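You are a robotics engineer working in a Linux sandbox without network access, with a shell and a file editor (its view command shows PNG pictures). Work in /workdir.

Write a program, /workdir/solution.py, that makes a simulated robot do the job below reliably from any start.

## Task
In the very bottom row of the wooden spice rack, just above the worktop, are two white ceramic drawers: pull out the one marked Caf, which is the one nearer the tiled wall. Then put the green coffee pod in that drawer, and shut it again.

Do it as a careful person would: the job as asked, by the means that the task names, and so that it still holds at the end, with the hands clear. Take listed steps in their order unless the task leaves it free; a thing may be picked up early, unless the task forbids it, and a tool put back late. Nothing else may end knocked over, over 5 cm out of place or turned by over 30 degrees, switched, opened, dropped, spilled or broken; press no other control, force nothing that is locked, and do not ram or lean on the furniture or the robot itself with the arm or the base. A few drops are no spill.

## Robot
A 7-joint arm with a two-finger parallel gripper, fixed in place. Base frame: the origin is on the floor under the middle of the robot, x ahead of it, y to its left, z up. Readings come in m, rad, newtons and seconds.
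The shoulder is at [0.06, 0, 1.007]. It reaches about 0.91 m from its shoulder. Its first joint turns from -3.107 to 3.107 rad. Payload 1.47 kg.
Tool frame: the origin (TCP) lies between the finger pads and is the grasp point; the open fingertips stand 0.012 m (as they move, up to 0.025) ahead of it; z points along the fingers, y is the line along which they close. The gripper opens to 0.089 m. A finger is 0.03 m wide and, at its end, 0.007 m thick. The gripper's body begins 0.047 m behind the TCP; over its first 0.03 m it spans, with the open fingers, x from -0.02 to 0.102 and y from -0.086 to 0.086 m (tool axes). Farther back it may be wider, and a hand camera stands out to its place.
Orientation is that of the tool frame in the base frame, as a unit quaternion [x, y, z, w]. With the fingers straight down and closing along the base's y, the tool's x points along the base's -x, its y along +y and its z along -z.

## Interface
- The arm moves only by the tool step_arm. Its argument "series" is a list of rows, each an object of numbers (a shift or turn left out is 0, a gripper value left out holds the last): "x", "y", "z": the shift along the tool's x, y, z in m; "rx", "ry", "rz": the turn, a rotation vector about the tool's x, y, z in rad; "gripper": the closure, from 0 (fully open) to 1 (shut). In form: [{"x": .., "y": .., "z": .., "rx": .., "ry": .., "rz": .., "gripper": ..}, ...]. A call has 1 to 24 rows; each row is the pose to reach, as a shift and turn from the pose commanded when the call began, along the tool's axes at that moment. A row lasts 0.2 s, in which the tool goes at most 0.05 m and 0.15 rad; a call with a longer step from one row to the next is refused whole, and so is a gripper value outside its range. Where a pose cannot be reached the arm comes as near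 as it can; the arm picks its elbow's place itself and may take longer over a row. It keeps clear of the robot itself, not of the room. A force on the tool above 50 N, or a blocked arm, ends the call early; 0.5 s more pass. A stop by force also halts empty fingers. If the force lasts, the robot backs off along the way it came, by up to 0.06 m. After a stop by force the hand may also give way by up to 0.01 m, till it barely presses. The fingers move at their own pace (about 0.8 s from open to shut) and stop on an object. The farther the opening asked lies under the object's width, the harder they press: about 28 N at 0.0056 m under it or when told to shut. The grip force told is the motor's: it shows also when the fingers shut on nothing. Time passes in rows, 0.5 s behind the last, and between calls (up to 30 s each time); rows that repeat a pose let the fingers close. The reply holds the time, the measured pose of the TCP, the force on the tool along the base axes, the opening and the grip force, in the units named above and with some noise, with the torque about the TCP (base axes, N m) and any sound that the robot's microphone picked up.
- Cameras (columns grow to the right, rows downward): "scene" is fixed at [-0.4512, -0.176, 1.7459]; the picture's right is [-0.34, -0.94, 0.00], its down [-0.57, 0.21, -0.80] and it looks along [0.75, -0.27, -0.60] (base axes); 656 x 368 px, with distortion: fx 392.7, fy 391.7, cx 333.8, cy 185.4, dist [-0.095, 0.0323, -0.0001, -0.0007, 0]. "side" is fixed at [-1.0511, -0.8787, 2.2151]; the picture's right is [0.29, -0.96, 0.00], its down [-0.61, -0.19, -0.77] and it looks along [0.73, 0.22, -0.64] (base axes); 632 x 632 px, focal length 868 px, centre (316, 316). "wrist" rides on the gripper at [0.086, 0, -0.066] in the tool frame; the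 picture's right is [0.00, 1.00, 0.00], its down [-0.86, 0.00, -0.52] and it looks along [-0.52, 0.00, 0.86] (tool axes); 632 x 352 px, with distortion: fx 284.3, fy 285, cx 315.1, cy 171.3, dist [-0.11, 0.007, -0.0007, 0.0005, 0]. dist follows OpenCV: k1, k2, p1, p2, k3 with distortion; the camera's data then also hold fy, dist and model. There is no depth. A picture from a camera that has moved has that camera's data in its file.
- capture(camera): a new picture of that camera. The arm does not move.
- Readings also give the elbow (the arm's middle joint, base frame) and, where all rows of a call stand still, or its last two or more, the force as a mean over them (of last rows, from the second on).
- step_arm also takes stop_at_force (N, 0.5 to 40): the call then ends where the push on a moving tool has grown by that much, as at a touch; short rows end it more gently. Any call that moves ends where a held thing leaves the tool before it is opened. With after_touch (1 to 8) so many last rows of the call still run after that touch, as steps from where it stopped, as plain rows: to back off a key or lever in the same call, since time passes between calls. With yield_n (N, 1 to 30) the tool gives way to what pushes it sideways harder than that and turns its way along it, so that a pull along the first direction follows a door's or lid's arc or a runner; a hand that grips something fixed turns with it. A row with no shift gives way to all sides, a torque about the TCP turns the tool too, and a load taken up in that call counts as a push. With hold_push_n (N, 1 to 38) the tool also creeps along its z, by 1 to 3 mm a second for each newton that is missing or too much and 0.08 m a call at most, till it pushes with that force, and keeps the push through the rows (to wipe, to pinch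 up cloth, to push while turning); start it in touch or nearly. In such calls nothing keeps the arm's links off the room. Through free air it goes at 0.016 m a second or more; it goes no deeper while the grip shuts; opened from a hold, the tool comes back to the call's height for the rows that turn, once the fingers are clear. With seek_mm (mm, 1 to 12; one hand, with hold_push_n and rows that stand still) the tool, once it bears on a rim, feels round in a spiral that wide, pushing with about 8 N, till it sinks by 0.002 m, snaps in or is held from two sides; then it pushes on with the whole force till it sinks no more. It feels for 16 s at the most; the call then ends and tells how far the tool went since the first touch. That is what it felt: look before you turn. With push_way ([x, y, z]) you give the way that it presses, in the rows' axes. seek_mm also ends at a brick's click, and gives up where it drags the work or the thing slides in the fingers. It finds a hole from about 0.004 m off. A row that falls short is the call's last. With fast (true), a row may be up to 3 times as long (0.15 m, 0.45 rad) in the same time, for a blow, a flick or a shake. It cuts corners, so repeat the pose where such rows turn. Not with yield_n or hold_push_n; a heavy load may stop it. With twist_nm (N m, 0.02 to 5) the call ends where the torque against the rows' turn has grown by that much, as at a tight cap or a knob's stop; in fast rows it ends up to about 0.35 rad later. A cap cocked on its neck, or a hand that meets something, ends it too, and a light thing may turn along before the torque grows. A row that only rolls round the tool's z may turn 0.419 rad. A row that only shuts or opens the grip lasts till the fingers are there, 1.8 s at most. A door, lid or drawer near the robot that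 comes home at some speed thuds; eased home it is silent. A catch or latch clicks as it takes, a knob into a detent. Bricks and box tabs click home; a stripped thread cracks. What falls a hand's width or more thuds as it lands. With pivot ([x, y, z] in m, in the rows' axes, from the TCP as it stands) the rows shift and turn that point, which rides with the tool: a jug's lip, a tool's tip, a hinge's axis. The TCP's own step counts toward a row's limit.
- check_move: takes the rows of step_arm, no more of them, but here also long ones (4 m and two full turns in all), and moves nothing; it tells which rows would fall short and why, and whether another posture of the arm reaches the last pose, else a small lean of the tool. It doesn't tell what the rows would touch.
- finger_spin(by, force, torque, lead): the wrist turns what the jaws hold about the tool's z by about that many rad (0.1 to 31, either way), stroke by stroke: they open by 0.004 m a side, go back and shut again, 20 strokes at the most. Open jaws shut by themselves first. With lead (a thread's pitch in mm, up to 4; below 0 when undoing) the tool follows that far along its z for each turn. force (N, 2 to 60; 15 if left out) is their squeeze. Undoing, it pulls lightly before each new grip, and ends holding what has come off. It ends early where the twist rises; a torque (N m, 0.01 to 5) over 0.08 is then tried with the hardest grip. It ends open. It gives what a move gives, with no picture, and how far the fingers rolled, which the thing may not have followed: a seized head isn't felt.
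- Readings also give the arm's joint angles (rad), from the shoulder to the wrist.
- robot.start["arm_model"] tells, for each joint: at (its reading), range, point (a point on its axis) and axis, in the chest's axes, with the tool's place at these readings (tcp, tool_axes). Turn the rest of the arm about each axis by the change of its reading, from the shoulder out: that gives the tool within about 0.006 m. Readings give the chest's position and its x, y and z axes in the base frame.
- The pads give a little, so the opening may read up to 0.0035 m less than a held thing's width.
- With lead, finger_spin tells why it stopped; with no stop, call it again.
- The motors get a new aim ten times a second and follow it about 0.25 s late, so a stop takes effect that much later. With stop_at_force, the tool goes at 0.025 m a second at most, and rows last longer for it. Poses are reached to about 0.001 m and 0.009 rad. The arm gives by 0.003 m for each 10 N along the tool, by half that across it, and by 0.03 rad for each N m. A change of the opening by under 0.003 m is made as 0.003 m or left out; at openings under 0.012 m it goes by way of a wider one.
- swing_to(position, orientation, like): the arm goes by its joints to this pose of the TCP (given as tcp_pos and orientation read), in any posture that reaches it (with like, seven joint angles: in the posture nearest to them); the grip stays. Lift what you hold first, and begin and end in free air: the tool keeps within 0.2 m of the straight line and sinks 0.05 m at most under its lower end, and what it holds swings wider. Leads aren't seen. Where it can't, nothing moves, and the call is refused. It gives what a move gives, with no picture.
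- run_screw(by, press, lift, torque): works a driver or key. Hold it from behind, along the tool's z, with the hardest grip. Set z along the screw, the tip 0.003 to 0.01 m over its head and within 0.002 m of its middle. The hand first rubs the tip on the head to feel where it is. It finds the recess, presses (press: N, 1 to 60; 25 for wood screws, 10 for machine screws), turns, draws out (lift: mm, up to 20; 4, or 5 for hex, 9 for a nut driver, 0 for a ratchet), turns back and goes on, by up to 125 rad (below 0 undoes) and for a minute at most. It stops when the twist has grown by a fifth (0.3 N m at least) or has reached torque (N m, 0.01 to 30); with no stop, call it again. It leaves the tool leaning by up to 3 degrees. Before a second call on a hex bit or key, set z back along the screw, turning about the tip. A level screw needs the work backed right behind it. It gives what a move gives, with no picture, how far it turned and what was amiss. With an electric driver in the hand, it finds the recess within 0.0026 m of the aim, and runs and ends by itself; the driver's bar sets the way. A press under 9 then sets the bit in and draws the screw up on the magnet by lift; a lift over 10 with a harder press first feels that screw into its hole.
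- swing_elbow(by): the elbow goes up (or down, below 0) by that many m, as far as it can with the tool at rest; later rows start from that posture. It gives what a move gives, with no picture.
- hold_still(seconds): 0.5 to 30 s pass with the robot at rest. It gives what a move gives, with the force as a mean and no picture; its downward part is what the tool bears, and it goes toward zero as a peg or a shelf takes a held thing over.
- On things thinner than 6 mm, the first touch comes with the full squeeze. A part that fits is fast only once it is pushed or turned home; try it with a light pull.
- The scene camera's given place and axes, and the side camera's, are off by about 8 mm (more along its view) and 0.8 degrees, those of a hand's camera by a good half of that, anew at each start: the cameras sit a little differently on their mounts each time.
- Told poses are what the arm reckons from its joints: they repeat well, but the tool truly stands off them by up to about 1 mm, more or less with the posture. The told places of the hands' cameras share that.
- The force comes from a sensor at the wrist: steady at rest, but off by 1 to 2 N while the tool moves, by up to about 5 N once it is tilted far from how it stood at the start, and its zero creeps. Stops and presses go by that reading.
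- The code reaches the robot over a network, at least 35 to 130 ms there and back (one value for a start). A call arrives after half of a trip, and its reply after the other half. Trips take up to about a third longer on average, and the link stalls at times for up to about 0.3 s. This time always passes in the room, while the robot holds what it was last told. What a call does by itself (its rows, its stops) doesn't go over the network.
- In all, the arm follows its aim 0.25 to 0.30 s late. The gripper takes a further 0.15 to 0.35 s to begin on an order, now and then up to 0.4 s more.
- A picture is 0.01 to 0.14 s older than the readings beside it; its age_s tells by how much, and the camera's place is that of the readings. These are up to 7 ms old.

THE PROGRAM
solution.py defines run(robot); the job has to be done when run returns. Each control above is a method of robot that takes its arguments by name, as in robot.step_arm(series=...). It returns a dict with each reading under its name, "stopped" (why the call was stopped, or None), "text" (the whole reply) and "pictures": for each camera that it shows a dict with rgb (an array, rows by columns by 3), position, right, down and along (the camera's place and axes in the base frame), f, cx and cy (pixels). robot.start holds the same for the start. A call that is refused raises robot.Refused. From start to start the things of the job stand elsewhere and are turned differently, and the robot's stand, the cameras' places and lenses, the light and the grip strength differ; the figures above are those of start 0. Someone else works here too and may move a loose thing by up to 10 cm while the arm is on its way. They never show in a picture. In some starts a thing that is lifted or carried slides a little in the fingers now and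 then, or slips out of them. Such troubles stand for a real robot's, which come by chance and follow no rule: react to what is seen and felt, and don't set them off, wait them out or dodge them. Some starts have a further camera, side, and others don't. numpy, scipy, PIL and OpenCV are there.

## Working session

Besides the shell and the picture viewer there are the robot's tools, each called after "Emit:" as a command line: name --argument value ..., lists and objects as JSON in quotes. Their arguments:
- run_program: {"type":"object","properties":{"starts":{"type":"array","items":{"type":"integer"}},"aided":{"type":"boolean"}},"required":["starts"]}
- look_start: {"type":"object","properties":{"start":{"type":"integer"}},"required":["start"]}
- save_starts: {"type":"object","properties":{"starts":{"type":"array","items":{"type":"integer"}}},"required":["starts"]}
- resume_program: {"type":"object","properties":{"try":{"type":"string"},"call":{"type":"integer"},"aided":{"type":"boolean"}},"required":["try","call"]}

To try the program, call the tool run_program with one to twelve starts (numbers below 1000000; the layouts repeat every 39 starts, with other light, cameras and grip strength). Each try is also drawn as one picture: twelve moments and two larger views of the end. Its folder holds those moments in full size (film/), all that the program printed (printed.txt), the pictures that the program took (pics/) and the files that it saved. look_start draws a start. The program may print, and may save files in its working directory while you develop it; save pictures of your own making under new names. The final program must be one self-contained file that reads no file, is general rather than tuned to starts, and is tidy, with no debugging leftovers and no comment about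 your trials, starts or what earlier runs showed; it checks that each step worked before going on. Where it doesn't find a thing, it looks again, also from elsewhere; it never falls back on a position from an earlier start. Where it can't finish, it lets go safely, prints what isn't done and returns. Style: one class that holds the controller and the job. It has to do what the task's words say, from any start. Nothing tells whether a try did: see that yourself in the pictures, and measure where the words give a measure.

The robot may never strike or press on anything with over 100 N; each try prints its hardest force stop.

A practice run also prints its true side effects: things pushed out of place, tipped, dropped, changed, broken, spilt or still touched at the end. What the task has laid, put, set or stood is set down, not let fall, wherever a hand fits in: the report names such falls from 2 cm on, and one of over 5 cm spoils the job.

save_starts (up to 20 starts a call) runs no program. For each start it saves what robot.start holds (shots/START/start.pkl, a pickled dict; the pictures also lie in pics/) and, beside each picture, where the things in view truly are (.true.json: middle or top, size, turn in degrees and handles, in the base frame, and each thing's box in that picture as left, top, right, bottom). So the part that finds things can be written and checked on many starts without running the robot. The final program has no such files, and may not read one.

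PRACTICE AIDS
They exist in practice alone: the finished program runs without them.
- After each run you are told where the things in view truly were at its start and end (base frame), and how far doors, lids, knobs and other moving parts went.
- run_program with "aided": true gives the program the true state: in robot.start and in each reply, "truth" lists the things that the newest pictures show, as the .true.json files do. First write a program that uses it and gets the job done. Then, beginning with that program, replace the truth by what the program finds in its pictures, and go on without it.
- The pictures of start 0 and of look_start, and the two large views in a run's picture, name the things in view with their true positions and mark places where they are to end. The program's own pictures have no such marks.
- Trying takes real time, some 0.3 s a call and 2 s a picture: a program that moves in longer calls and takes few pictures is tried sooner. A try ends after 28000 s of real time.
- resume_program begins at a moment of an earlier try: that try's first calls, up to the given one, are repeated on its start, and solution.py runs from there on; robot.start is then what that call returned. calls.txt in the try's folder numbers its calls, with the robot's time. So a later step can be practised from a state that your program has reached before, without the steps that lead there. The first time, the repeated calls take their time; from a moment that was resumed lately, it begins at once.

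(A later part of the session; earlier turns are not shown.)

Emit:
run_program --starts '[30,31,32,33,34,35,36,37,38,327,331,337]'

```text
start 30: the program ran to its end; ended at 142 s after 89 calls; force stops 0; side effects: none; picture: runs/026_start30/film.png
truly, at the start (base frame, m): ceramic drawer marked Caf middle [0.213, 0.777, 1.069], slid to 0.0 (shut 0.0, open 0.085); coffee pod middle [0.486, 0.409, 0.932], turned 149.0 degrees; spice jar middle [0.085, 0.615, 1.182], turned 41.0 degrees; ceramic drawer marked Cumin middle [0.073, 0.636, 1.413], slid to 0.0 (shut 0.0, open 0.085); spice jar middle [0.126, 0.66, 1.182], turned 40.0 degrees; spice jar middle [0.047, 0.651, 1.182], turned 42.0 degrees
truly, at the end (base frame, m): ceramic drawer marked Caf middle [0.213, 0.777, 1.069], slid to -0.0 (shut 0.0, open 0.085); coffee pod middle [0.237, 0.815, 1.047], turned 97.0 degrees; spice jar middle [0.085, 0.615, 1.182], turned 41.0 degrees; spice jar middle [0.126, 0.66, 1.182], turned 40.0 degrees; spice jar middle [0.175, 0.703, 1.182], turned 40.0 degrees; dishwasher tablet middle [0.47, 0.534, 0.928], turned -53.0 degrees; ceramic drawer marked Th middle [0.1, 0.664, 1.069], slid to 0.0 (shut 0.0, open 0.085); spice jar middle [0.219, 0.749, 1.182], turned 32.0 degrees; spice jar middle [0.047, 0.651, 1.182], turned 42.0 degrees; spice jar middle [0.094, 0.698, 1.182], turned 58.0 degrees; dishwasher tablet middle [0.516, 0.517, 0.928], turned -34.0 degrees; dishwasher tablet middle [0.533, 0.471, 0.928], turned -52.0 degrees; spice jar middle [0.137, 0.742, 1.182], turned 37.0 degrees; ceramic drawer marked Cumin middle [0.073, 0.636, 1.413], slid to 0.0 (shut 0.0, open 0.085); spice jar middle [0.258, 0.794, 1.182], turned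 32.0 degrees; ceramic drawer marked Sauge middle [0.128, 0.692, 1.413], slid to 0.0 (shut 0.0, open 0.085)
truly, parts that move: ceramic drawer marked Caf slides from 0 (shut) to 85 (open) mm: 0 at the start, 0 to 85 on the way, -0 at the end; ceramic drawer marked Cumin slides from 0 (shut) to 85 (open) mm: 0 at the start, 0 to 0 on the way, 0 at the end; ceramic drawer marked Sauge slides from 0 (shut) to 85 (open) mm: 0 at the start, 0 to 0 on the way, 0 at the end; ceramic drawer marked Th slides from 0 (shut) to 85 (open) mm: 0 at the start, 0 to 0 on the way, 0 at the end; ceramic drawer marked Sel slides from 0 (shut) to 85 (open) mm: 0 at the start, 0 to 0 on the way, 0 at the end; ceramic drawer marked Tilleul slides from 0 (shut) to 85 (open) mm: 0 at the start, 0 to 0 on the way, 0 at the end; plate drawer slides from 0 (shut) to 410 (open) mm: 0 at the start, 0 to 0 on the way, 0 at the end

start 31: the program ran to its end; ended at 168 s after 110 calls; force stops 0; side effects: none; picture: runs/026_start31/film.png
truly, at the start (base frame, m): ceramic drawer marked Caf middle [0.499, -0.6, 1.069], slid to 0.0 (shut 0.0, open 0.085); coffee pod middle [0.22, -0.54, 0.932], turned 116.0 degrees; spice jar middle [0.475, -0.395, 1.182], turned -94.0 degrees; ceramic drawer marked Cumin middle [0.498, -0.401, 1.413], slid to 0.0 (shut 0.0, open 0.085); microwave timer dial middle [0.664, -0.221, 1.351], turned to -0.0 degrees (shut 0.0, open 300.0); spice jar middle [0.527, -0.393, 1.182], turned -93.0 degrees; microwave power dial middle [0.664, -0.221, 1.466], turned to 180.0 degrees (shut 0.0, open 180.0); spice jar middle [0.478, -0.456, 1.182], turned -95.0 degrees; ceramic drawer marked Sauge middle [0.498, -0.48, 1.413], slid to 0.0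 (shut 0.0, open 0.085); oven temperature dial middle [0.688, -0.199, 1.129], turned to 0.0 degrees (shut 0.0, open 260.0); spice jar middle [0.527, -0.46, 1.182], turned -77.0 degrees; ceramic drawer marked Sel middle [0.499, -0.441, 1.534], slid to 0.0 (shut 0.0, open 0.085)
truly, at the end (base frame, m): ceramic drawer marked Caf middle [0.499, -0.6, 1.069], slid to -0.0 (shut 0.0, open 0.085); coffee pod middle [0.51, -0.637, 1.047], turned 85.0 degrees; spice jar middle [0.475, -0.395, 1.182], turned -94.0 degrees; spice jar middle [0.478, -0.456, 1.182], turned -95.0 degrees; spice jar middle [0.474, -0.521, 1.182], turned -95.0 degrees; ceramic drawer marked Th middle [0.499, -0.441, 1.069], slid to 0.0 (shut 0.0, open 0.085); spice jar middle [0.474, -0.585, 1.182], turned -103.0 degrees; spice jar middle [0.527, -0.393, 1.182], turned -93.0 degrees; dishwasher tablet middle [0.111, -0.61, 0.928], turned 172.0 degrees; spice jar middle [0.527, -0.46, 1.182], turned -77.0 degrees; spice jar middle [0.528, -0.521, 1.182], turned -98.0 degrees; dishwasher tablet middle [0.066, -0.63, 0.928], turned -169.0 degrees; dishwasher tablet middle [0.021, -0.61, 0.928], turned 173.0 degrees; ceramic drawer marked Cumin middle [0.498, -0.401, 1.413], slid to 0.0 (shut 0.0, open 0.085); spice jar middle [0.479, -0.644, 1.182], turned -103.0 degrees; ceramic drawer marked Sauge middle [0.498, -0.48, 1.413], slid to 0.0 (shut 0.0, open 0.085)
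truly, parts that move: ceramic drawer marked Caf slides from 0 (shut) to 85 (open) mm: 0 at the start, 0 to 85 on the way, -0 at the end; ceramic drawer marked Cumin slides from 0 (shut) to 85 (open) mm: 0 at the start, 0 to 0 on the way, 0 at the end; microwave timer dial turns from 0 (shut) to 300 (open) degrees: -0 at the start, -0 to -0 on the way, -0 at the end; microwave power dial turns from 0 (shut) to 180 (open) degrees: 180 at the start, 180 to 180 on the way, 180 at the end; ceramic drawer marked Sauge slides from 0 (shut) to 85 (open) mm: 0 at the start, 0 to 0 on the way, 0 at the end; oven temperature dial turns from 0 (shut) to 260 (open) degrees: 0 at the start, 0 to 0 on the way, 0 at the end; ceramic drawer marked Sel slides from 0 (shut) to 85 (open) mm: 0 at the start, 0 to 0 on the way, 0 at the end; ceramic drawer marked Th slides from 0 (shut) to 85 (open) mm: 0 at the start, 0 to 0 on the way, 0 at the end

start 32: the program ran to its end; ended at 149 s after 96 calls; force stops 0; side effects: none; picture: runs/026_start32/film.png
truly, at the start (base frame, m): ceramic drawer marked Caf middle [0.499, -0.6, 1.069], slid to 0.0 (shut 0.0, open 0.085); coffee pod middle [0.352, -0.388, 0.932], turned -63.0 degrees
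truly, at the end (base frame, m): ceramic drawer marked Caf middle [0.499, -0.6, 1.069], slid to -0.0 (shut 0.0, open 0.085); coffee pod middle [0.512, -0.64, 1.047], turned -98.0 degrees; spice jar middle [0.475, -0.395, 1.182], turned -94.0 degrees; spice jar middle [0.478, -0.456, 1.182], turned -95.0 degrees; spice jar middle [0.474, -0.521, 1.182], turned -95.0 degrees; ceramic drawer marked Th middle [0.499, -0.441, 1.069], slid to 0.0 (shut 0.0, open 0.085); spice jar middle [0.527, -0.393, 1.182], turned -93.0 degrees; spice jar middle [0.474, -0.585, 1.182], turned -103.0 degrees; dishwasher tablet middle [0.129, -0.61, 0.928], turned 172.0 degrees; spice jar middle [0.527, -0.46, 1.182], turned -77.0 degrees; spice jar middle [0.528, -0.521, 1.182], turned -98.0 degrees; dishwasher tablet middle [0.084, -0.63, 0.928], turned -169.0 degrees; dishwasher tablet middle [0.039, -0.61, 0.928], turned 173.0 degrees; ceramic drawer marked Cumin middle [0.498, -0.401, 1.413], slid to 0.0 (shut 0.0, open 0.085); spice jar middle [0.479, -0.644, 1.182], turned -103.0 degrees; ceramic drawer marked Sauge middle [0.498, -0.48, 1.413], slid to 0.0 (shut 0.0, open 0.085)
truly, parts that move: ceramic drawer marked Caf slides from 0 (shut) to 85 (open) mm: 0 at the start, 0 to 85 on the way, -0 at the end; ceramic drawer marked Sauge slides from 0 (shut) to 85 (open) mm: 0 at the start, 0 to 0 on the way, 0 at the end; ceramic drawer marked Cumin slides from 0 (shut) to 85 (open) mm: 0 at the start, 0 to 0 on the way, 0 at the end; ceramic drawer marked Th slides from 0 (shut) to 85 (open) mm: 0 at the start, 0 to 0 on the way, 0 at the end; ceramic drawer marked Tilleul slides from 0 (shut) to 85 (open) mm: 0 at the start, 0 to 0 on the way, 0 at the end

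start 33: the program ran to its end; ended at 146 s after 90 calls; force stops 0; side effects: none; picture: runs/026_start33/film.png
truly, at the start (base frame, m): ceramic drawer marked Caf middle [0.777, -0.212, 1.069], slid to 0.0 (shut 0.0, open 0.085); coffee pod middle [0.369, -0.36, 0.932], turned -134.0 degrees; microwave timer dial middle [0.626, 0.173, 1.351], turned to -0.0 degrees (shut 0.0, open 300.0); ceramic drawer marked Cumin middle [0.636, -0.072, 1.413], slid to 0.0 (shut 0.0, open 0.085); spice jar middle [0.615, -0.085, 1.182], turned -49.0 degrees; microwave power dial middle [0.626, 0.173, 1.466], turned to 180.0 degrees (shut 0.0, open 180.0); spice jar middle [0.651, -0.047, 1.182], turned -48.0 degrees; oven temperature dial middle [0.627, 0.205, 1.129], turned to 0.0 degrees (shut 0.0, open 260.0); spice jar middle [0.66, -0.125, 1.182], turned -50.0 degrees; ceramic drawer marked Sauge middle [0.692, -0.128, 1.413], slid to 0.0 (shut 0.0, open 0.085); spice jar middle [0.698, -0.094, 1.182], turned -32.0 degrees; ceramic drawer marked Sel middle [0.664, -0.1, 1.534], slid to 0.0 (shut 0.0, open 0.085)
truly, at the end (base frame, m): ceramic drawer marked Caf middle [0.777, -0.212, 1.069], slid to 0.0 (shut 0.0, open 0.085); coffee pod middle [0.813, -0.226, 1.047], turned -158.0 degrees; spice jar middle [0.615, -0.085, 1.182], turned -49.0 degrees; spice jar middle [0.66, -0.125, 1.182], turned -50.0 degrees; spice jar middle [0.704, -0.174, 1.182], turned -50.0 degrees; dishwasher tablet middle [0.531, -0.474, 0.928], turned -143.0 degrees; ceramic drawer marked Th middle [0.664, -0.1, 1.069], slid to 0.0 (shut 0.0, open 0.085); spice jar middle [0.749, -0.219, 1.182], turned -57.0 degrees; spice jar middle [0.651, -0.047, 1.182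], turned -48.0 degrees; spice jar middle [0.698, -0.094, 1.182], turned -32.0 degrees; dishwasher tablet middle [0.513, -0.52, 0.928], turned -124.0 degrees; dishwasher tablet middle [0.467, -0.537, 0.928], turned -142.0 degrees; spice jar middle [0.742, -0.137, 1.182], turned -53.0 degrees; ceramic drawer marked Cumin middle [0.636, -0.072, 1.413], slid to 0.0 (shut 0.0, open 0.085); spice jar middle [0.794, -0.257, 1.182], turned -58.0 degrees; ceramic drawer marked Sauge middle [0.692, -0.128, 1.413], slid to 0.0 (shut 0.0, open 0.085)
truly, parts that move: ceramic drawer marked Caf slides from 0 (shut) to 85 (open) mm: 0 at the start, 0 to 85 on the way, 0 at the end; microwave timer dial turns from 0 (shut) to 300 (open) degrees: -0 at the start, -0 to -0 on the way, -0 at the end; ceramic drawer marked Cumin slides from 0 (shut) to 85 (open) mm: 0 at the start, 0 to 0 on the way, 0 at the end; microwave power dial turns from 0 (shut) to 180 (open) degrees: 180 at the start, 180 to 180 on the way, 180 at the end; oven temperature dial turns from 0 (shut) to 260 (open) degrees: 0 at the start, 0 to 0 on the way, 0 at the end; ceramic drawer marked Sauge slides from 0 (shut) to 85 (open) mm: 0 at the start, 0 to 0 on the way, 0 at the end; ceramic drawer marked Sel slides from 0 (shut) to 85 (open) mm: 0 at the start, 0 to 0 on the way, 0 at the end; ceramic drawer marked Th slides from 0 (shut) to 85 (open) mm: 0 at the start, 0 to 0 on the way, 0 at the end

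start 34: the program ran to its end; ended at 143 s after 91 calls; force stops 0; side effects: none; picture: runs/026_start34/film.png
truly, at the start (base frame, m): ceramic drawer marked Caf middle [0.499, -0.6, 1.069], slid to 0.0 (shut 0.0, open 0.085); coffee pod middle [0.258, -0.305, 0.932], turned -131.0 degrees
truly, at the end (base frame, m): ceramic drawer marked Caf middle [0.499, -0.6, 1.069], slid to 0.0 (shut 0.0, open 0.085); coffee pod middle [0.515, -0.641, 1.047], turned -170.0 degrees; spice jar middle [0.475, -0.395, 1.182], turned -94.0 degrees; spice jar middle [0.478, -0.456, 1.182], turned -95.0 degrees; spice jar middle [0.474, -0.521, 1.182], turned -95.0 degrees; ceramic drawer marked Th middle [0.499, -0.441, 1.069], slid to 0.0 (shut 0.0, open 0.085); spice jar middle [0.527, -0.393, 1.182], turned -93.0 degrees; spice jar middle [0.474, -0.585, 1.182], turned -103.0 degrees; dishwasher tablet middle [0.118, -0.61, 0.928], turned 172.0 degrees; spice jar middle [0.527, -0.46, 1.182], turned -77.0 degrees; spice jar middle [0.528, -0.521, 1.182], turned -98.0 degrees; dishwasher tablet middle [0.073, -0.63, 0.928], turned -169.0 degrees; dishwasher tablet middle [0.028, -0.61, 0.928], turned 173.0 degrees; ceramic drawer marked Cumin middle [0.498, -0.401, 1.413], slid to 0.0 (shut 0.0, open 0.085); spice jar middle [0.479, -0.644, 1.182], turned -103.0 degrees; ceramic drawer marked Sauge middle [0.498, -0.48, 1.413], slid to 0.0 (shut 0.0, open 0.085)
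truly, parts that move: ceramic drawer marked Caf slides from 0 (shut) to 85 (open) mm: 0 at the start, 0 to 85 on the way, 0 at the end; ceramic drawer marked Cumin slides from 0 (shut) to 85 (open) mm: 0 at the start, 0 to 0 on the way, 0 at the end; ceramic drawer marked Sauge slides from 0 (shut) to 85 (open) mm: 0 at the start, 0 to 0 on the way, 0 at the end; ceramic drawer marked Th slides from 0 (shut) to 85 (open) mm: 0 at the start, 0 to 0 on the way, 0 at the end; ceramic drawer marked Tilleul slides from 0 (shut) to 85 (open) mm: 0 at the start, 0 to 0 on the way, 0 at the end; dishwasher start button slides from 0 (shut) to 2 (open) mm: -0 at the start, -0 to -0 on the way, -0 at the end

start 35: the program ran to its end; ended at 144 s after 89 calls; force stops 0; side effects: none; picture: runs/026_start35/film.png
truly, at the start (base frame, m): ceramic drawer marked Caf middle [0.75, 0.349, 1.069], slid to 0.0 (shut 0.0, open 0.085); coffee pod middle [0.677, 0.008, 0.932], turned 109.0 degrees; spice jar middle [0.545, 0.325, 1.182], turned -4.0 degrees; ceramic drawer marked Cumin middle [0.551, 0.349, 1.413], slid to 0.0 (shut 0.0, open 0.085); spice jar middle [0.543, 0.377, 1.182], turned -3.0 degrees; spice jar middle [0.606, 0.328, 1.182], turned -5.0 degrees
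truly, at the end (base frame, m): ceramic drawer marked Caf middle [0.75, 0.349, 1.069], slid to -0.0 (shut 0.0, open 0.085); coffee pod middle [0.79, 0.365, 1.047], turned 83.0 degrees; spice jar middle [0.545, 0.325, 1.182], turned -4.0 degrees; spice jar middle [0.606, 0.328, 1.182], turned -5.0 degrees; spice jar middle [0.671, 0.324, 1.182], turned -5.0 degrees; ceramic drawer marked Th middle [0.59, 0.349, 1.069], slid to 0.0 (shut 0.0, open 0.085); spice jar middle [0.543, 0.377, 1.182], turned -3.0 degrees; dishwasher tablet middle [0.76, -0.014, 0.928], turned -98.0 degrees; spice jar middle [0.735, 0.325, 1.182], turned -12.0 degrees; spice jar middle [0.61, 0.377, 1.182], turned 13.0 degrees; spice jar middle [0.671, 0.378, 1.182], turned -8.0 degrees; dishwasher tablet middle [0.78, -0.059, 0.928], turned -79.0 degrees; dishwasher tablet middle [0.76, -0.104, 0.928], turned -97.0 degrees; ceramic drawer marked Cumin middle [0.551, 0.349, 1.413], slid to 0.0 (shut 0.0, open 0.085); spice jar middle [0.794, 0.329, 1.182], turned -13.0 degrees; ceramic drawer marked Sauge middle [0.629, 0.349, 1.413], slid to 0.0 (shut 0.0, open 0.085)
truly, parts that move: ceramic drawer marked Caf slides from 0 (shut) to 85 (open) mm: 0 at the start, 0 to 85 on the way, -0 at the end; ceramic drawer marked Cumin slides from 0 (shut) to 85 (open) mm: 0 at the start, 0 to 0 on the way, 0 at the end; ceramic drawer marked Sauge slides from 0 (shut) to 85 (open) mm: 0 at the start, 0 to 0 on the way, 0 at the end; ceramic drawer marked Th slides from 0 (shut) to 85 (open) mm: 0 at the start, 0 to 0 on the way, 0 at the end; ceramic drawer marked Sel slides from 0 (shut) to 85 (open) mm: 0 at the start, 0 to 0 on the way, 0 at the end; ceramic drawer marked Tilleul slides from 0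 (shut) to 85 (open) mm: 0 at the start, 0 to 0 on the way, 0 at the end

start 36: the program ran to its end; ended at 141 s after 87 calls; force stops 0; side effects: none; picture: runs/026_start36/film.png
truly, at the start (base frame, m): ceramic drawer marked Caf middle [0.812, -0.177, 1.069], slid to 0.0 (shut 0.0, open 0.085); coffee pod middle [0.324, -0.297, 0.932], turned -172.0 degrees; spice jar middle [0.651, -0.05, 1.182], turned -49.0 degrees; ceramic drawer marked Cumin middle [0.671, -0.037, 1.413], slid to 0.0 (shut 0.0, open 0.085); spice jar middle [0.696, -0.09, 1.182], turned -50.0 degrees; spice jar middle [0.686, -0.011, 1.182], turned -48.0 degrees; ceramic drawer marked Sauge middle [0.727, -0.092, 1.413], slid to 0.0 (shut 0.0, open 0.085)
truly, at the end (base frame, m): ceramic drawer marked Caf middle [0.812, -0.177, 1.069], slid to -0.0 (shut 0.0, open 0.085); coffee pod middle [0.852, -0.193, 1.047], turned 155.0 degrees; spice jar middle [0.651, -0.05, 1.182], turned -49.0 degrees; spice jar middle [0.696, -0.09, 1.182], turned -50.0 degrees; spice jar middle [0.739, -0.139, 1.182], turned -50.0 degrees; spice jar middle [0.686, -0.011, 1.182], turned -48.0 degrees; ceramic drawer marked Th middle [0.7, -0.064, 1.069], slid to 0.0 (shut 0.0, open 0.085); spice jar middle [0.784, -0.184, 1.182], turned -57.0 degrees; dishwasher tablet middle [0.561, -0.443, 0.928], turned -143.0 degrees; spice jar middle [0.733, -0.058, 1.182], turned -32.0 degrees; spice jar middle [0.777, -0.101, 1.182], turned -53.0 degrees; dishwasher tablet middle [0.543, -0.489, 0.928], turned -124.0 degrees; dishwasher tablet middle [0.497, -0.507, 0.928], turned -142.0 degrees; ceramic drawer marked Cumin middle [0.671, -0.037, 1.413], slid to 0.0 (shut 0.0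, open 0.085); spice jar middle [0.829, -0.222, 1.182], turned -58.0 degrees; ceramic drawer marked Sauge middle [0.727, -0.092, 1.413], slid to 0.0 (shut 0.0, open 0.085)
truly, parts that move: ceramic drawer marked Caf slides from 0 (shut) to 85 (open) mm: 0 at the start, 0 to 85 on the way, -0 at the end; ceramic drawer marked Cumin slides from 0 (shut) to 85 (open) mm: 0 at the start, 0 to 0 on the way, 0 at the end; ceramic drawer marked Sauge slides from 0 (shut) to 85 (open) mm: 0 at the start, 0 to 0 on the way, 0 at the end; ceramic drawer marked Th slides from 0 (shut) to 85 (open) mm: 0 at the start, 0 to 0 on the way, 0 at the end; ceramic drawer marked Tilleul slides from 0 (shut) to 85 (open) mm: 0 at the start, 0 to 0 on the way, 0 at the end; ceramic drawer marked Sel slides from 0 (shut) to 85 (open) mm: 0 at the start, 0 to 0 on the way, 0 at the end; plate drawer slides from 0 (shut) to 410 (open) mm: 0 at the start, 0 to 0 on the way, 0 at the end

start 37: the program ran to its end; ended at 142 s after 83 calls; force stops 0; side effects: none; picture: runs/026_start37/film.png
truly, at the start (base frame, m): ceramic drawer marked Caf middle [0.399, -0.7, 1.069], slid to 0.0 (shut 0.0, open 0.085); coffee pod middle [0.011, -0.603, 0.932], turned -81.0 degrees
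truly, at the end (base frame, m): ceramic drawer marked Caf middle [0.399, -0.7, 1.069], slid to -0.0 (shut 0.0, open 0.085); coffee pod middle [0.413, -0.742, 1.047], turned -122.0 degrees; spice jar middle [0.375, -0.495, 1.182], turned -94.0 degrees; spice jar middle [0.378, -0.556, 1.182], turned -95.0 degrees; spice jar middle [0.374, -0.621, 1.182], turned -95.0 degrees; dishwasher tablet middle [0.042, -0.71, 0.928], turned 172.0 degrees; ceramic drawer marked Th middle [0.399, -0.541, 1.069], slid to 0.0 (shut 0.0, open 0.085); spice jar middle [0.374, -0.685, 1.182], turned -103.0 degrees; spice jar middle [0.427, -0.493, 1.182], turned -93.0 degrees; spice jar middle [0.427, -0.56, 1.182], turned -77.0 degrees; dishwasher tablet middle [-0.003, -0.73, 0.928], turned -169.0 degrees; dishwasher tablet middle [-0.048, -0.71, 0.928], turned 173.0 degrees; spice jar middle [0.428, -0.621, 1.182], turned -98.0 degrees; ceramic drawer marked Cumin middle [0.398, -0.501, 1.413], slid to 0.0 (shut 0.0, open 0.085); spice jar middle [0.379, -0.744, 1.182], turned -103.0 degrees; ceramic drawer marked Sauge middle [0.398, -0.58, 1.413], slid to 0.0 (shut 0.0, open 0.085)
truly, parts that move: ceramic drawer marked Caf slides from 0 (shut) to 85 (open) mm: 0 at the start, 0 to 85 on the way, -0 at the end; ceramic drawer marked Cumin slides from 0 (shut) to 85 (open) mm: 0 at the start, 0 to 0 on the way, 0 at the end; ceramic drawer marked Th slides from 0 (shut) to 85 (open) mm: 0 at the start, 0 to 0 on the way, 0 at the end; ceramic drawer marked Sauge slides from 0 (shut) to 85 (open) mm: 0 at the start, 0 to 0 on the way, 0 at the end; plate drawer slides from 0 (shut) to 410 (open) mm: 0 at the start, 0 to 0 on the way, 0 at the end; ceramic drawer marked Tilleul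 slides from 0 (shut) to 85 (open) mm: 0 at the start, 0 to 0 on the way, 0 at the end

start 38: the program ran to its end; ended at 138 s after 88 calls; force stops 0; side effects: none; picture: runs/026_start38/film.png
truly, at the start (base frame, m): ceramic drawer marked Caf middle [0.449, -0.7, 1.069], slid to 0.0 (shut 0.0, open 0.085); coffee pod middle [0.136, -0.311, 0.932], turned -14.0 degrees
truly, at the end (base frame, m): ceramic drawer marked Caf middle [0.449, -0.7, 1.069], slid to 0.0003 (shut 0.0, open 0.085); coffee pod middle [0.468, -0.746, 1.047], turned -31.0 degrees; spice jar middle [0.425, -0.495, 1.182], turned -94.0 degrees; spice jar middle [0.428, -0.556, 1.182], turned -95.0 degrees; spice jar middle [0.424, -0.621, 1.182], turned -95.0 degrees; spice jar middle [0.477, -0.493, 1.182], turned -93.0 degrees; ceramic drawer marked Th middle [0.449, -0.541, 1.069], slid to 0.0 (shut 0.0, open 0.085); spice jar middle [0.424, -0.685, 1.182], turned -103.0 degrees; dishwasher tablet middle [0.081, -0.71, 0.928], turned 172.0 degrees; spice jar middle [0.477, -0.56, 1.182], turned -77.0 degrees; spice jar middle [0.478, -0.621, 1.182], turned -98.0 degrees; dishwasher tablet middle [0.036, -0.73, 0.928], turned -169.0 degrees; dishwasher tablet middle [-0.009, -0.71, 0.928], turned 173.0 degrees; ceramic drawer marked Cumin middle [0.448, -0.501, 1.413], slid to 0.0 (shut 0.0, open 0.085); spice jar middle [0.429, -0.744, 1.182], turned -103.0 degrees; ceramic drawer marked Sauge middle [0.448, -0.58, 1.413], slid to 0.0 (shut 0.0, open 0.085)
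truly, parts that move: ceramic drawer marked Caf slides from 0 (shut) to 85 (open) mm: 0 at the start, 0 to 85 on the way, 0.3 at the end; ceramic drawer marked Cumin slides from 0 (shut) to 85 (open) mm: 0 at the start, 0 to 0 on the way, 0 at the end; ceramic drawer marked Sauge slides from 0 (shut) to 85 (open) mm: 0 at the start, 0 to 0 on the way, 0 at the end; ceramic drawer marked Th slides from 0 (shut) to 85 (open) mm: 0 at the start, 0 to 0 on the way, 0 at the end; oven temperature dial turns from 0 (shut) to 260 (open) degrees: 0 at the start, 0 to 0 on the way, 0 at the end; ceramic drawer marked Tilleul slides from 0 (shut) to 85 (open) mm: 0 at the start, 0 to 0 on the way, 0 at the end

start 327: the program ran to its end; ended at 257 s after 165 calls; force stops 0; side effects: none; picture: runs/026_start327/film.png
truly, at the start (base frame, m): ceramic drawer marked Caf middle [0.777, -0.212, 1.069], slid to 0.0 (shut 0.0, open 0.085); coffee pod middle [0.557, -0.266, 0.932], turned 49.0 degrees; spice jar middle [0.615, -0.085, 1.182], turned -49.0 degrees; ceramic drawer marked Cumin middle [0.636, -0.072, 1.413], slid to 0.0 (shut 0.0, open 0.085); spice jar middle [0.66, -0.125, 1.182], turned -50.0 degrees; spice jar middle [0.651, -0.047, 1.182], turned -48.0 degrees; ceramic drawer marked Sauge middle [0.692, -0.128, 1.413], slid to 0.0 (shut 0.0, open 0.085)
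truly, at the end (base frame, m): ceramic drawer marked Caf middle [0.777, -0.212, 1.069], slid to -0.0 (shut 0.0, open 0.085); coffee pod middle [0.82, -0.233, 1.047], turned 12.0 degrees; spice jar middle [0.615, -0.085, 1.182], turned -49.0 degrees; spice jar middle [0.66, -0.125, 1.182], turned -50.0 degrees; spice jar middle [0.704, -0.174, 1.182], turned -50.0 degrees; dishwasher tablet middle [0.436, -0.507, 0.928], turned -143.0 degrees; ceramic drawer marked Th middle [0.664, -0.1, 1.069], slid to 0.0 (shut 0.0, open 0.085); spice jar middle [0.651, -0.047, 1.182], turned -48.0 degrees; spice jar middle [0.749, -0.219, 1.182], turned -57.0 degrees; spice jar middle [0.698, -0.094, 1.182], turned -32.0 degrees; spice jar middle [0.742, -0.137, 1.182], turned -53.0 degrees; dishwasher tablet middle [0.419, -0.553, 0.928], turned -124.0 degrees; ceramic drawer marked Cumin middle [0.636, -0.072, 1.413], slid to 0.0 (shut 0.0, open 0.085); spice jar middle [0.794, -0.257, 1.182], turned -58.0 degrees; dishwasher tablet middle [0.373, -0.57, 0.928], turned -142.0 degrees; ceramic drawer marked Sauge middle [0.692, -0.128, 1.413], slid to 0.0 (shut 0.0, open 0.085)
truly, parts that move: ceramic drawer marked Caf slides from 0 (shut) to 85 (open) mm: 0 at the start, 0 to 85 on the way, -0 at the end; ceramic drawer marked Cumin slides from 0 (shut) to 85 (open) mm: 0 at the start, 0 to 0 on the way, 0 at the end; ceramic drawer marked Sauge slides from 0 (shut) to 85 (open) mm: 0 at the start, 0 to 0 on the way, 0 at the end; ceramic drawer marked Th slides from 0 (shut) to 85 (open) mm: 0 at the start, 0 to 0 on the way, 0 at the end; ceramic drawer marked Tilleul slides from 0 (shut) to 85 (open) mm: 0 at the start, 0 to 0 on the way, 0 at the end; ceramic drawer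 marked Sel slides from 0 (shut) to 85 (open) mm: 0 at the start, 0 to 0 on the way, 0 at the end

start 331: the program ran to its end; ended at 148 s after 92 calls; force stops 0; side effects: none; picture: runs/026_start331/film.png
truly, at the start (base frame, m): ceramic drawer marked Caf middle [0.499, -0.6, 1.069], slid to 0.0 (shut 0.0, open 0.085); coffee pod middle [0.105, -0.548, 0.932], turned -169.0 degrees; ceramic drawer marked Cumin middle [0.498, -0.401, 1.413], slid to 0.0 (shut 0.0, open 0.085); spice jar middle [0.475, -0.395, 1.182], turned -94.0 degrees; spice jar middle [0.478, -0.456, 1.182], turned -95.0 degrees; ceramic drawer marked Sauge middle [0.498, -0.48, 1.413], slid to 0.0 (shut 0.0, open 0.085); spice jar middle [0.527, -0.393, 1.182], turned -93.0 degrees; ceramic drawer marked Sel middle [0.499, -0.441, 1.534], slid to 0.0 (shut 0.0, open 0.085); spice jar middle [0.527, -0.46, 1.182], turned -77.0 degrees; spice jar middle [0.474, -0.521, 1.182], turned -95.0 degrees; spice jar middle [0.476, -0.404, 1.657], turned -88.0 degrees; ceramic drawer marked Th middle [0.499, -0.441, 1.069], slid to 0.0 (shut 0.0, open 0.085)
truly, at the end (base frame, m): ceramic drawer marked Caf middle [0.499, -0.6, 1.069], slid to -0.0 (shut 0.0, open 0.085); coffee pod middle [0.514, -0.642, 1.047], turned -160.0 degrees; spice jar middle [0.475, -0.395, 1.182], turned -94.0 degrees; spice jar middle [0.478, -0.456, 1.182], turned -95.0 degrees; spice jar middle [0.474, -0.521, 1.182], turned -95.0 degrees; ceramic drawer marked Th middle [0.499, -0.441, 1.069], slid to 0.0 (shut 0.0, open 0.085); spice jar middle [0.527, -0.393, 1.182], turned -93.0 degrees; spice jar middle [0.474, -0.585, 1.182], turned -103.0 degrees; dishwasher tablet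 middle [0.116, -0.61, 0.928], turned 172.0 degrees; spice jar middle [0.527, -0.46, 1.182], turned -77.0 degrees; spice jar middle [0.528, -0.521, 1.182], turned -98.0 degrees; dishwasher tablet middle [0.071, -0.63, 0.928], turned -169.0 degrees; dishwasher tablet middle [0.026, -0.61, 0.928], turned 173.0 degrees; ceramic drawer marked Cumin middle [0.498, -0.401, 1.413], slid to 0.0 (shut 0.0, open 0.085); spice jar middle [0.479, -0.644, 1.182], turned -103.0 degrees; ceramic drawer marked Sauge middle [0.498, -0.48, 1.413], slid to 0.0 (shut 0.0, open 0.085)
truly, parts that move: ceramic drawer marked Caf slides from 0 (shut) to 85 (open) mm: 0 at the start, 0 to 85 on the way, -0 at the end; ceramic drawer marked Cumin slides from 0 (shut) to 85 (open) mm: 0 at the start, 0 to 0 on the way, 0 at the end; ceramic drawer marked Sauge slides from 0 (shut) to 85 (open) mm: 0 at the start, 0 to 0 on the way, 0 at the end; ceramic drawer marked Sel slides from 0 (shut) to 85 (open) mm: 0 at the start, 0 to 0 on the way, 0 at the end; ceramic drawer marked Th slides from 0 (shut) to 85 (open) mm: 0 at the start, 0 to 0 on the way, 0 at the end; ceramic drawer marked Tilleul slides from 0 (shut) to 85 (open) mm: 0 at the start, 0 to 0 on the way, 0 at the end

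start 337: the program ran to its end; ended at 144 s after 91 calls; force stops 0; side effects: none; picture: runs/026_start337/film.png
truly, at the start (base frame, m): ceramic drawer marked Caf middle [0.812, -0.177, 1.069], slid to 0.0 (shut 0.0, open 0.085); coffee pod middle [0.549, -0.168, 0.932], turned 118.0 degrees; spice jar middle [0.651, -0.05, 1.182], turned -49.0 degrees; ceramic drawer marked Cumin middle [0.671, -0.037, 1.413], slid to 0.0 (shut 0.0, open 0.085); spice jar middle [0.696, -0.09, 1.182], turned -50.0 degrees
truly, at the end (base frame, m): ceramic drawer marked Caf middle [0.812, -0.177, 1.069], slid to -0.0 (shut 0.0, open 0.085); coffee pod middle [0.847, -0.192, 1.047], turned 115.0 degrees; spice jar middle [0.651, -0.05, 1.182], turned -49.0 degrees; spice jar middle [0.696, -0.09, 1.182], turned -50.0 degrees; spice jar middle [0.739, -0.139, 1.182], turned -50.0 degrees; spice jar middle [0.686, -0.011, 1.182], turned -48.0 degrees; ceramic drawer marked Th middle [0.7, -0.064, 1.069], slid to 0.0 (shut 0.0, open 0.085); spice jar middle [0.784, -0.184, 1.182], turned -57.0 degrees; spice jar middle [0.733, -0.058, 1.182], turned -32.0 degrees; dishwasher tablet middle [0.536, -0.468, 0.928], turned -143.0 degrees; spice jar middle [0.777, -0.101, 1.182], turned -53.0 degrees; dishwasher tablet middle [0.519, -0.514, 0.928], turned -124.0 degrees; ceramic drawer marked Cumin middle [0.671, -0.037, 1.413], slid to 0.0 (shut 0.0, open 0.085); dishwasher tablet middle [0.473, -0.532, 0.928], turned -142.0 degrees; spice jar middle [0.829, -0.222, 1.182], turned -58.0 degrees; ceramic drawer marked Sauge middle [0.727, -0.092, 1.413], slid to 0.0 (shut 0.0, open 0.085)
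truly, parts that move: ceramic drawer marked Caf slides from 0 (shut) to 85 (open) mm: 0 at the start, 0 to 85 on the way, -0 at the end; ceramic drawer marked Cumin slides from 0 (shut) to 85 (open) mm: 0 at the start, 0 to 0 on the way, 0 at the end; ceramic drawer marked Sauge slides from 0 (shut) to 85 (open) mm: 0 at the start, 0 to 0 on the way, 0 at the end; ceramic drawer marked Th slides from 0 (shut) to 85 (open) mm: 0 at the start, 0 to 0 on the way, 0 at the end; ceramic drawer marked Tilleul slides from 0 (shut) to 85 (open) mm: 0 at the start, 0 to 0 on the way, 0 at the end; ceramic drawer marked Sel slides from 0 (shut) to 85 (open) mm: 0 at the start, 0 to 0 on the way, 0 at the end
```

```bash
cd /workdir && for d in runs/026_*; do echo "$d: printed=[$(cat $d/printed.txt)]"; done; ls runs/026_start327 runs/026_start327/pics; cut -c1-170 runs/026_start327/calls.txt
```

```text
runs/026_start30: printed=[]
runs/026_start31: printed=[]
runs/026_start32: printed=[]
runs/026_start327: printed=[]
runs/026_start33: printed=[]
runs/026_start331: printed=[]
runs/026_start337: printed=[]
runs/026_start34: printed=[]
runs/026_start35: printed=[]
runs/026_start36: printed=[]
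runs/026_start37: printed=[]
runs/026_start38: printed=[]
runs/026_start327:
calls.txt
film
film.png
pics
printed.txt
solution.py

runs/026_start327/pics:
000_scene.json
000_scene.png
000_side.json
000_side.png
000_wrist.json
000_wrist.png
002_scene.json
002_scene.png
007_wrist.json
007_wrist.png
013_wrist.json
013_wrist.png
018_wrist.json
018_wrist.png
022_wrist.json
022_wrist.png
029_wrist.json
029_wrist.png
046_wrist.json
046_wrist.png
053_wrist.json
053_wrist.png
058_wrist.json
058_wrist.png
067_wrist.json
067_wrist.png
071_wrist.json
071_wrist.png
078_wrist.json
078_wrist.png
095_wrist.json
095_wrist.png
102_wrist.json
102_wrist.png
107_wrist.json
107_wrist.png
121_wrist.json
121_wrist.png
128_wrist.json
128_wrist.png
143_wrist.json
143_wrist.png
151_wrist.json
151_wrist.png
155_wrist.json
155_wrist.png
170_wrist.json
170_wrist.png
178_wrist.json
178_wrist.png
193_wrist.json
193_wrist.png
1 1.1 s hold_still
2 1.1 s capture
3 4.2 s swing_to
4 5.8 s swing_to
5 6.8 s hold_still
6 6.9 s capture
7 8.9 s swing_to
8 10.5 s swing_to
9 12.1 s swing_to
10 13.2 s hold_still
11 13.2 s capture
12 15.2 s swing_to
13 17.1 s swing_to
14 18.1 s hold_still
15 18.2 s capture
16 19.0 s step_arm
17 19.9 s swing_to
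18 20.9 s hold_still
19 21.0 s capture
20 21.9 s step_arm
21 23.9 s swing_to
22 25.8 s swing_to
23 26.6 s step_arm
24 27.6 s hold_still
25 27.7 s capture
26 29.3 s step_arm
27 30.3 s step_arm
28 32.3 s step_arm
29 33.7 s step_arm
30 38.0 s step_arm
31 43.4 s step_arm
32 46.3 s step_arm
33 48.3 s step_arm
34 49.5 s step_arm
35 51.0 s step_arm
36 51.8 s step_arm
37 52.9 s hold_still
38 52.9 s capture
39 54.2 s step_arm
40 55.7 s swing_to
41 57.6 s swing_to
42 59.5 s swing_to
43 60.6 s hold_still
44 60.6 s capture
45 62.1 s step_arm
46 64.2 s step_arm
47 65.3 s hold_still
48 65.4 s capture
49 66.2 s step_arm
50 68.2 s step_arm
51 69.5 s step_arm
52 71.4 s swing_to
53 73.0 s swing_to
54 74.1 s hold_still
55 74.1 s capture
56 75.0 s step_arm
57 75.9 s swing_to
58 76.9 s hold_still
59 77.0 s capture
60 77.9 s step_arm
61 79.8 s swing_to
62 81.6 s swing_to
63 82.4 s step_arm
64 83.4 s hold_still
65 83.5 s capture
66 85.2 s step_arm
67 86.1 s step_arm
68 87.9 s step_arm
69 90.1 s step_arm
70 93.7 s step_arm
71 99.1 s step_arm
72 101.6 s step_arm
73 103.8 s step_arm
74 105.2 s step_arm
75 106.8 s step_arm
76 107.5 s step_arm
77 108.6 s hold_still
78 108.6 s capture
79 110.1 s step_arm
80 111.8 s swing_to
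81 113.7 s swing_to
82 115.5 s swing_to
83 116.6 s hold_still
84 116.6 s capture
85 118.0 s step_arm
86 120.2 s step_arm
87 121.3 s hold_still
88 121.3 s capture
89 122.9 s step_arm
90 124.9 s step_arm
91 127.2 s swing_to
92 132.2 s step_arm
93 133.3 s step_arm
94 134.7 s step_arm
95 136.3 s step_arm
96 137.8 s swing_to
97 139.3 s swing_to
98 140.4 s hold_still
99 140.4 s capture
100 141.4 s step_arm
101 144.1 s swing_to
102 146.0 s swing_to
103 146.8 s step_arm
104 147.8 s hold_still
105 147.9 s capture
106 149.7 s step_arm
107 150.7 s step_arm
108 152.7 s step_arm
109 154.1 s step_arm
110 157.7 s step_arm
111 163.1 s step_arm
112 165.8 s step_arm
113 167.0 s step_arm
114 168.2 s step_arm
115 169.8 s step_arm
116 170.6 s step_arm
117 171.6 s hold_still
118 171.7 s capture
119 172.9 s step_arm
120 174.1 s swing_to
121 175.7 s swing_to
122 177.2 s swing_to
123 178.8 s swing_to
124 179.8 s hold_still
125 179.9 s capture
126 181.3 s step_arm
127 183.5 s step_arm
128 184.6 s hold_still
129 184.6 s capture
130 186.6 s step_arm
131 188.5 s step_arm
132 190.4 s swing_to
133 192.9 s swing_to
134 199.0 s step_arm
135 202.2 s step_arm
136 203.4 s step_arm
137 210.9 s step_arm
138 212.6 s swing_to
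139 214.2 s swing_to
140 215.3 s hold_still
141 215.4 s capture
142 217.4 s step_arm
143 219.6 s swing_to
144 222.0 s swing_to
145 223.9 s swing_to
146 224.7 s step_arm
147 225.7 s hold_still
148 225.8 s capture
149 227.2 s step_arm
150 228.3 s step_arm
151 230.1 s step_arm
152 232.1 s step_arm
153 235.7 s step_arm
154 241.1 s step_arm
155 243.7 s step_arm
156 245.7 s step_arm
157 247.1 s step_arm
158 248.7 s step_arm
159 249.4 s step_arm
160 250.5 s hold_still
161 250.6 s capture
162 251.4 s step_arm
163 253.1 s swing_to
164 254.8 s swing_to
165 256.5 s swing_to
```

View /workdir/runs/026_start327/film.png

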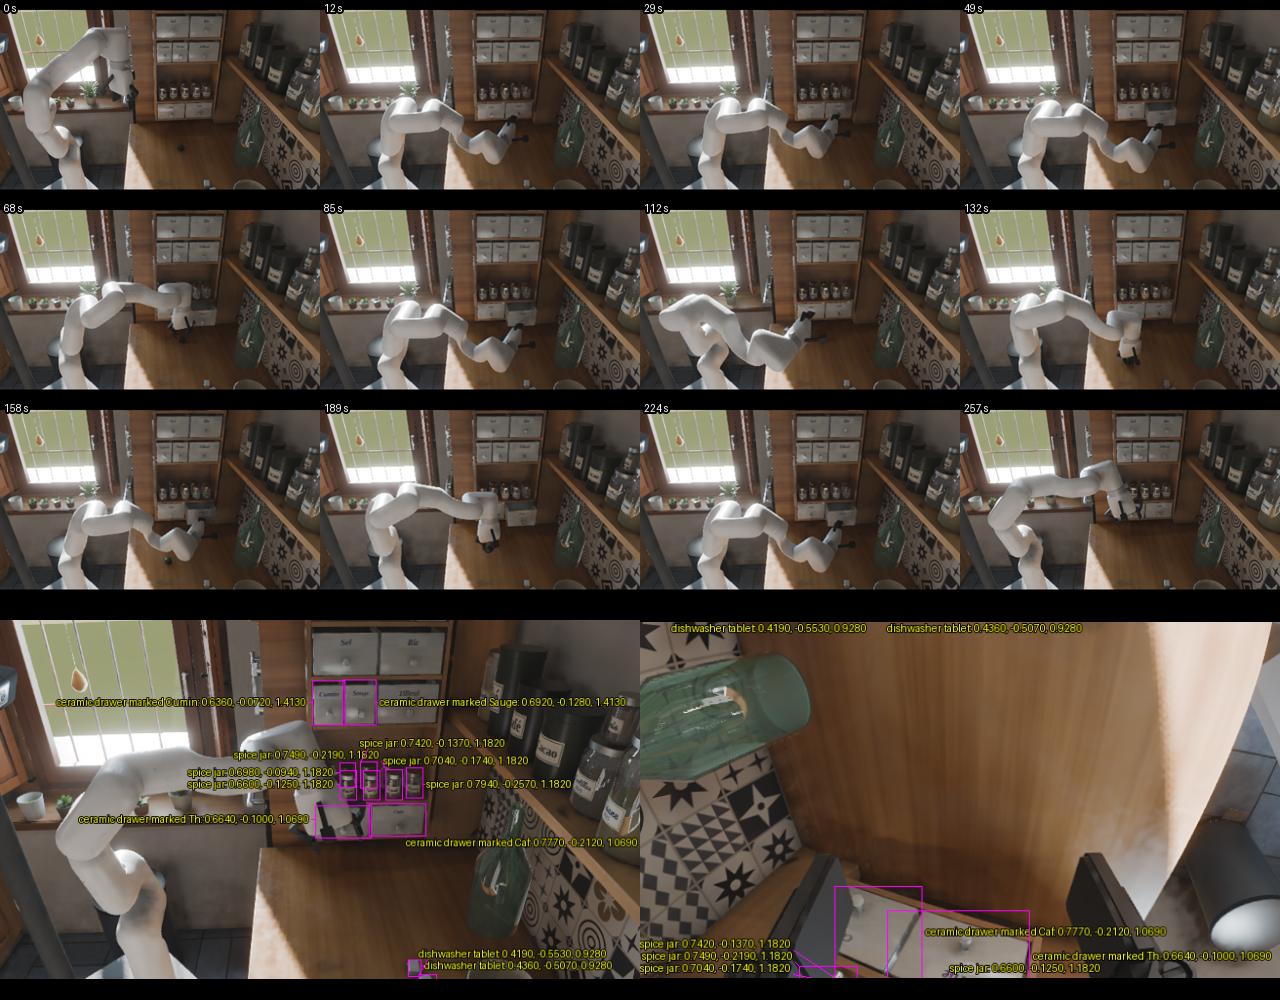

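```bash
cd /workdir && python3 - <<'E'
from PIL import Image, ImageDraw
import glob
def sheet(d, names, out, cols=3):
    ims=[Image.open(f'{d}/pics/{n}_wrist.png').convert('RGB') for n in names]
    w,h=ims[0].size
    S=Image.new('RGB',(w*cols,h*((len(ims)+cols-1)//cols)))
    for i,(n,im) in enumerate(zip(names,ims)):
        ImageDraw.Draw(im).text((5,5),n,fill=(255,255,0))
        S.paste(im,((i%cols)*w,(i//cols)*h))
    S.save(out)
sheet('runs/026_start327',['022','053','058','067','102','107','151','155','170'],'chk327.png')
n=sorted(p.split('/')[-1][:3] for p in glob.glob('runs/026_start31/pics/*_wrist.png'))
print(n)
sheet('runs/026_start31',n[4:],'chk31.png')
E
cut -c1-100 runs/026_start31/calls.txt | sed -n 38,92p | paste - - - -
```

```text
['000', '008', '014', '020', '025', '034', '051', '060', '065', '074', '080', '085', '101', '112', '128']
38 55.8 s step_arm	39 57.4 s step_arm	40 58.2 s step_arm	41 59.3 s hold_still
42 59.3 s capture	43 60.6 s step_arm	44 61.9 s swing_to	45 63.6 s swing_to
46 65.2 s swing_to	47 66.9 s swing_to	48 68.0 s hold_still	49 68.0 s capture
50 69.5 s step_arm	51 71.7 s step_arm	52 72.8 s hold_still	53 72.8 s capture
54 74.3 s step_arm	55 76.2 s step_arm	56 77.3 s hold_still	57 79.1 s step_arm
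58 80.6 s swing_to	59 82.1 s swing_to	60 83.2 s hold_still	61 83.2 s capture
62 84.6 s step_arm	63 86.4 s swing_to	64 87.9 s swing_to	65 88.9 s hold_still
66 89.0 s capture	67 90.5 s step_arm	68 92.7 s step_arm	69 93.7 s hold_still
70 93.8 s capture	71 95.2 s step_arm	72 97.2 s step_arm	73 99.0 s swing_to
74 100.8 s swing_to	75 106.3 s step_arm	76 109.5 s step_arm	77 110.7 s step_arm
78 118.2 s step_arm	79 119.3 s swing_to	80 120.9 s swing_to	81 122.5 s swing_to
82 123.6 s hold_still	83 123.7 s capture	84 125.3 s step_arm	85 127.1 s swing_to
86 128.9 s swing_to	87 130.5 s swing_to	88 132.1 s swing_to	89 133.7 s swing_to
90 134.5 s step_arm	91 135.6 s hold_still	92 135.6 s capture	
```

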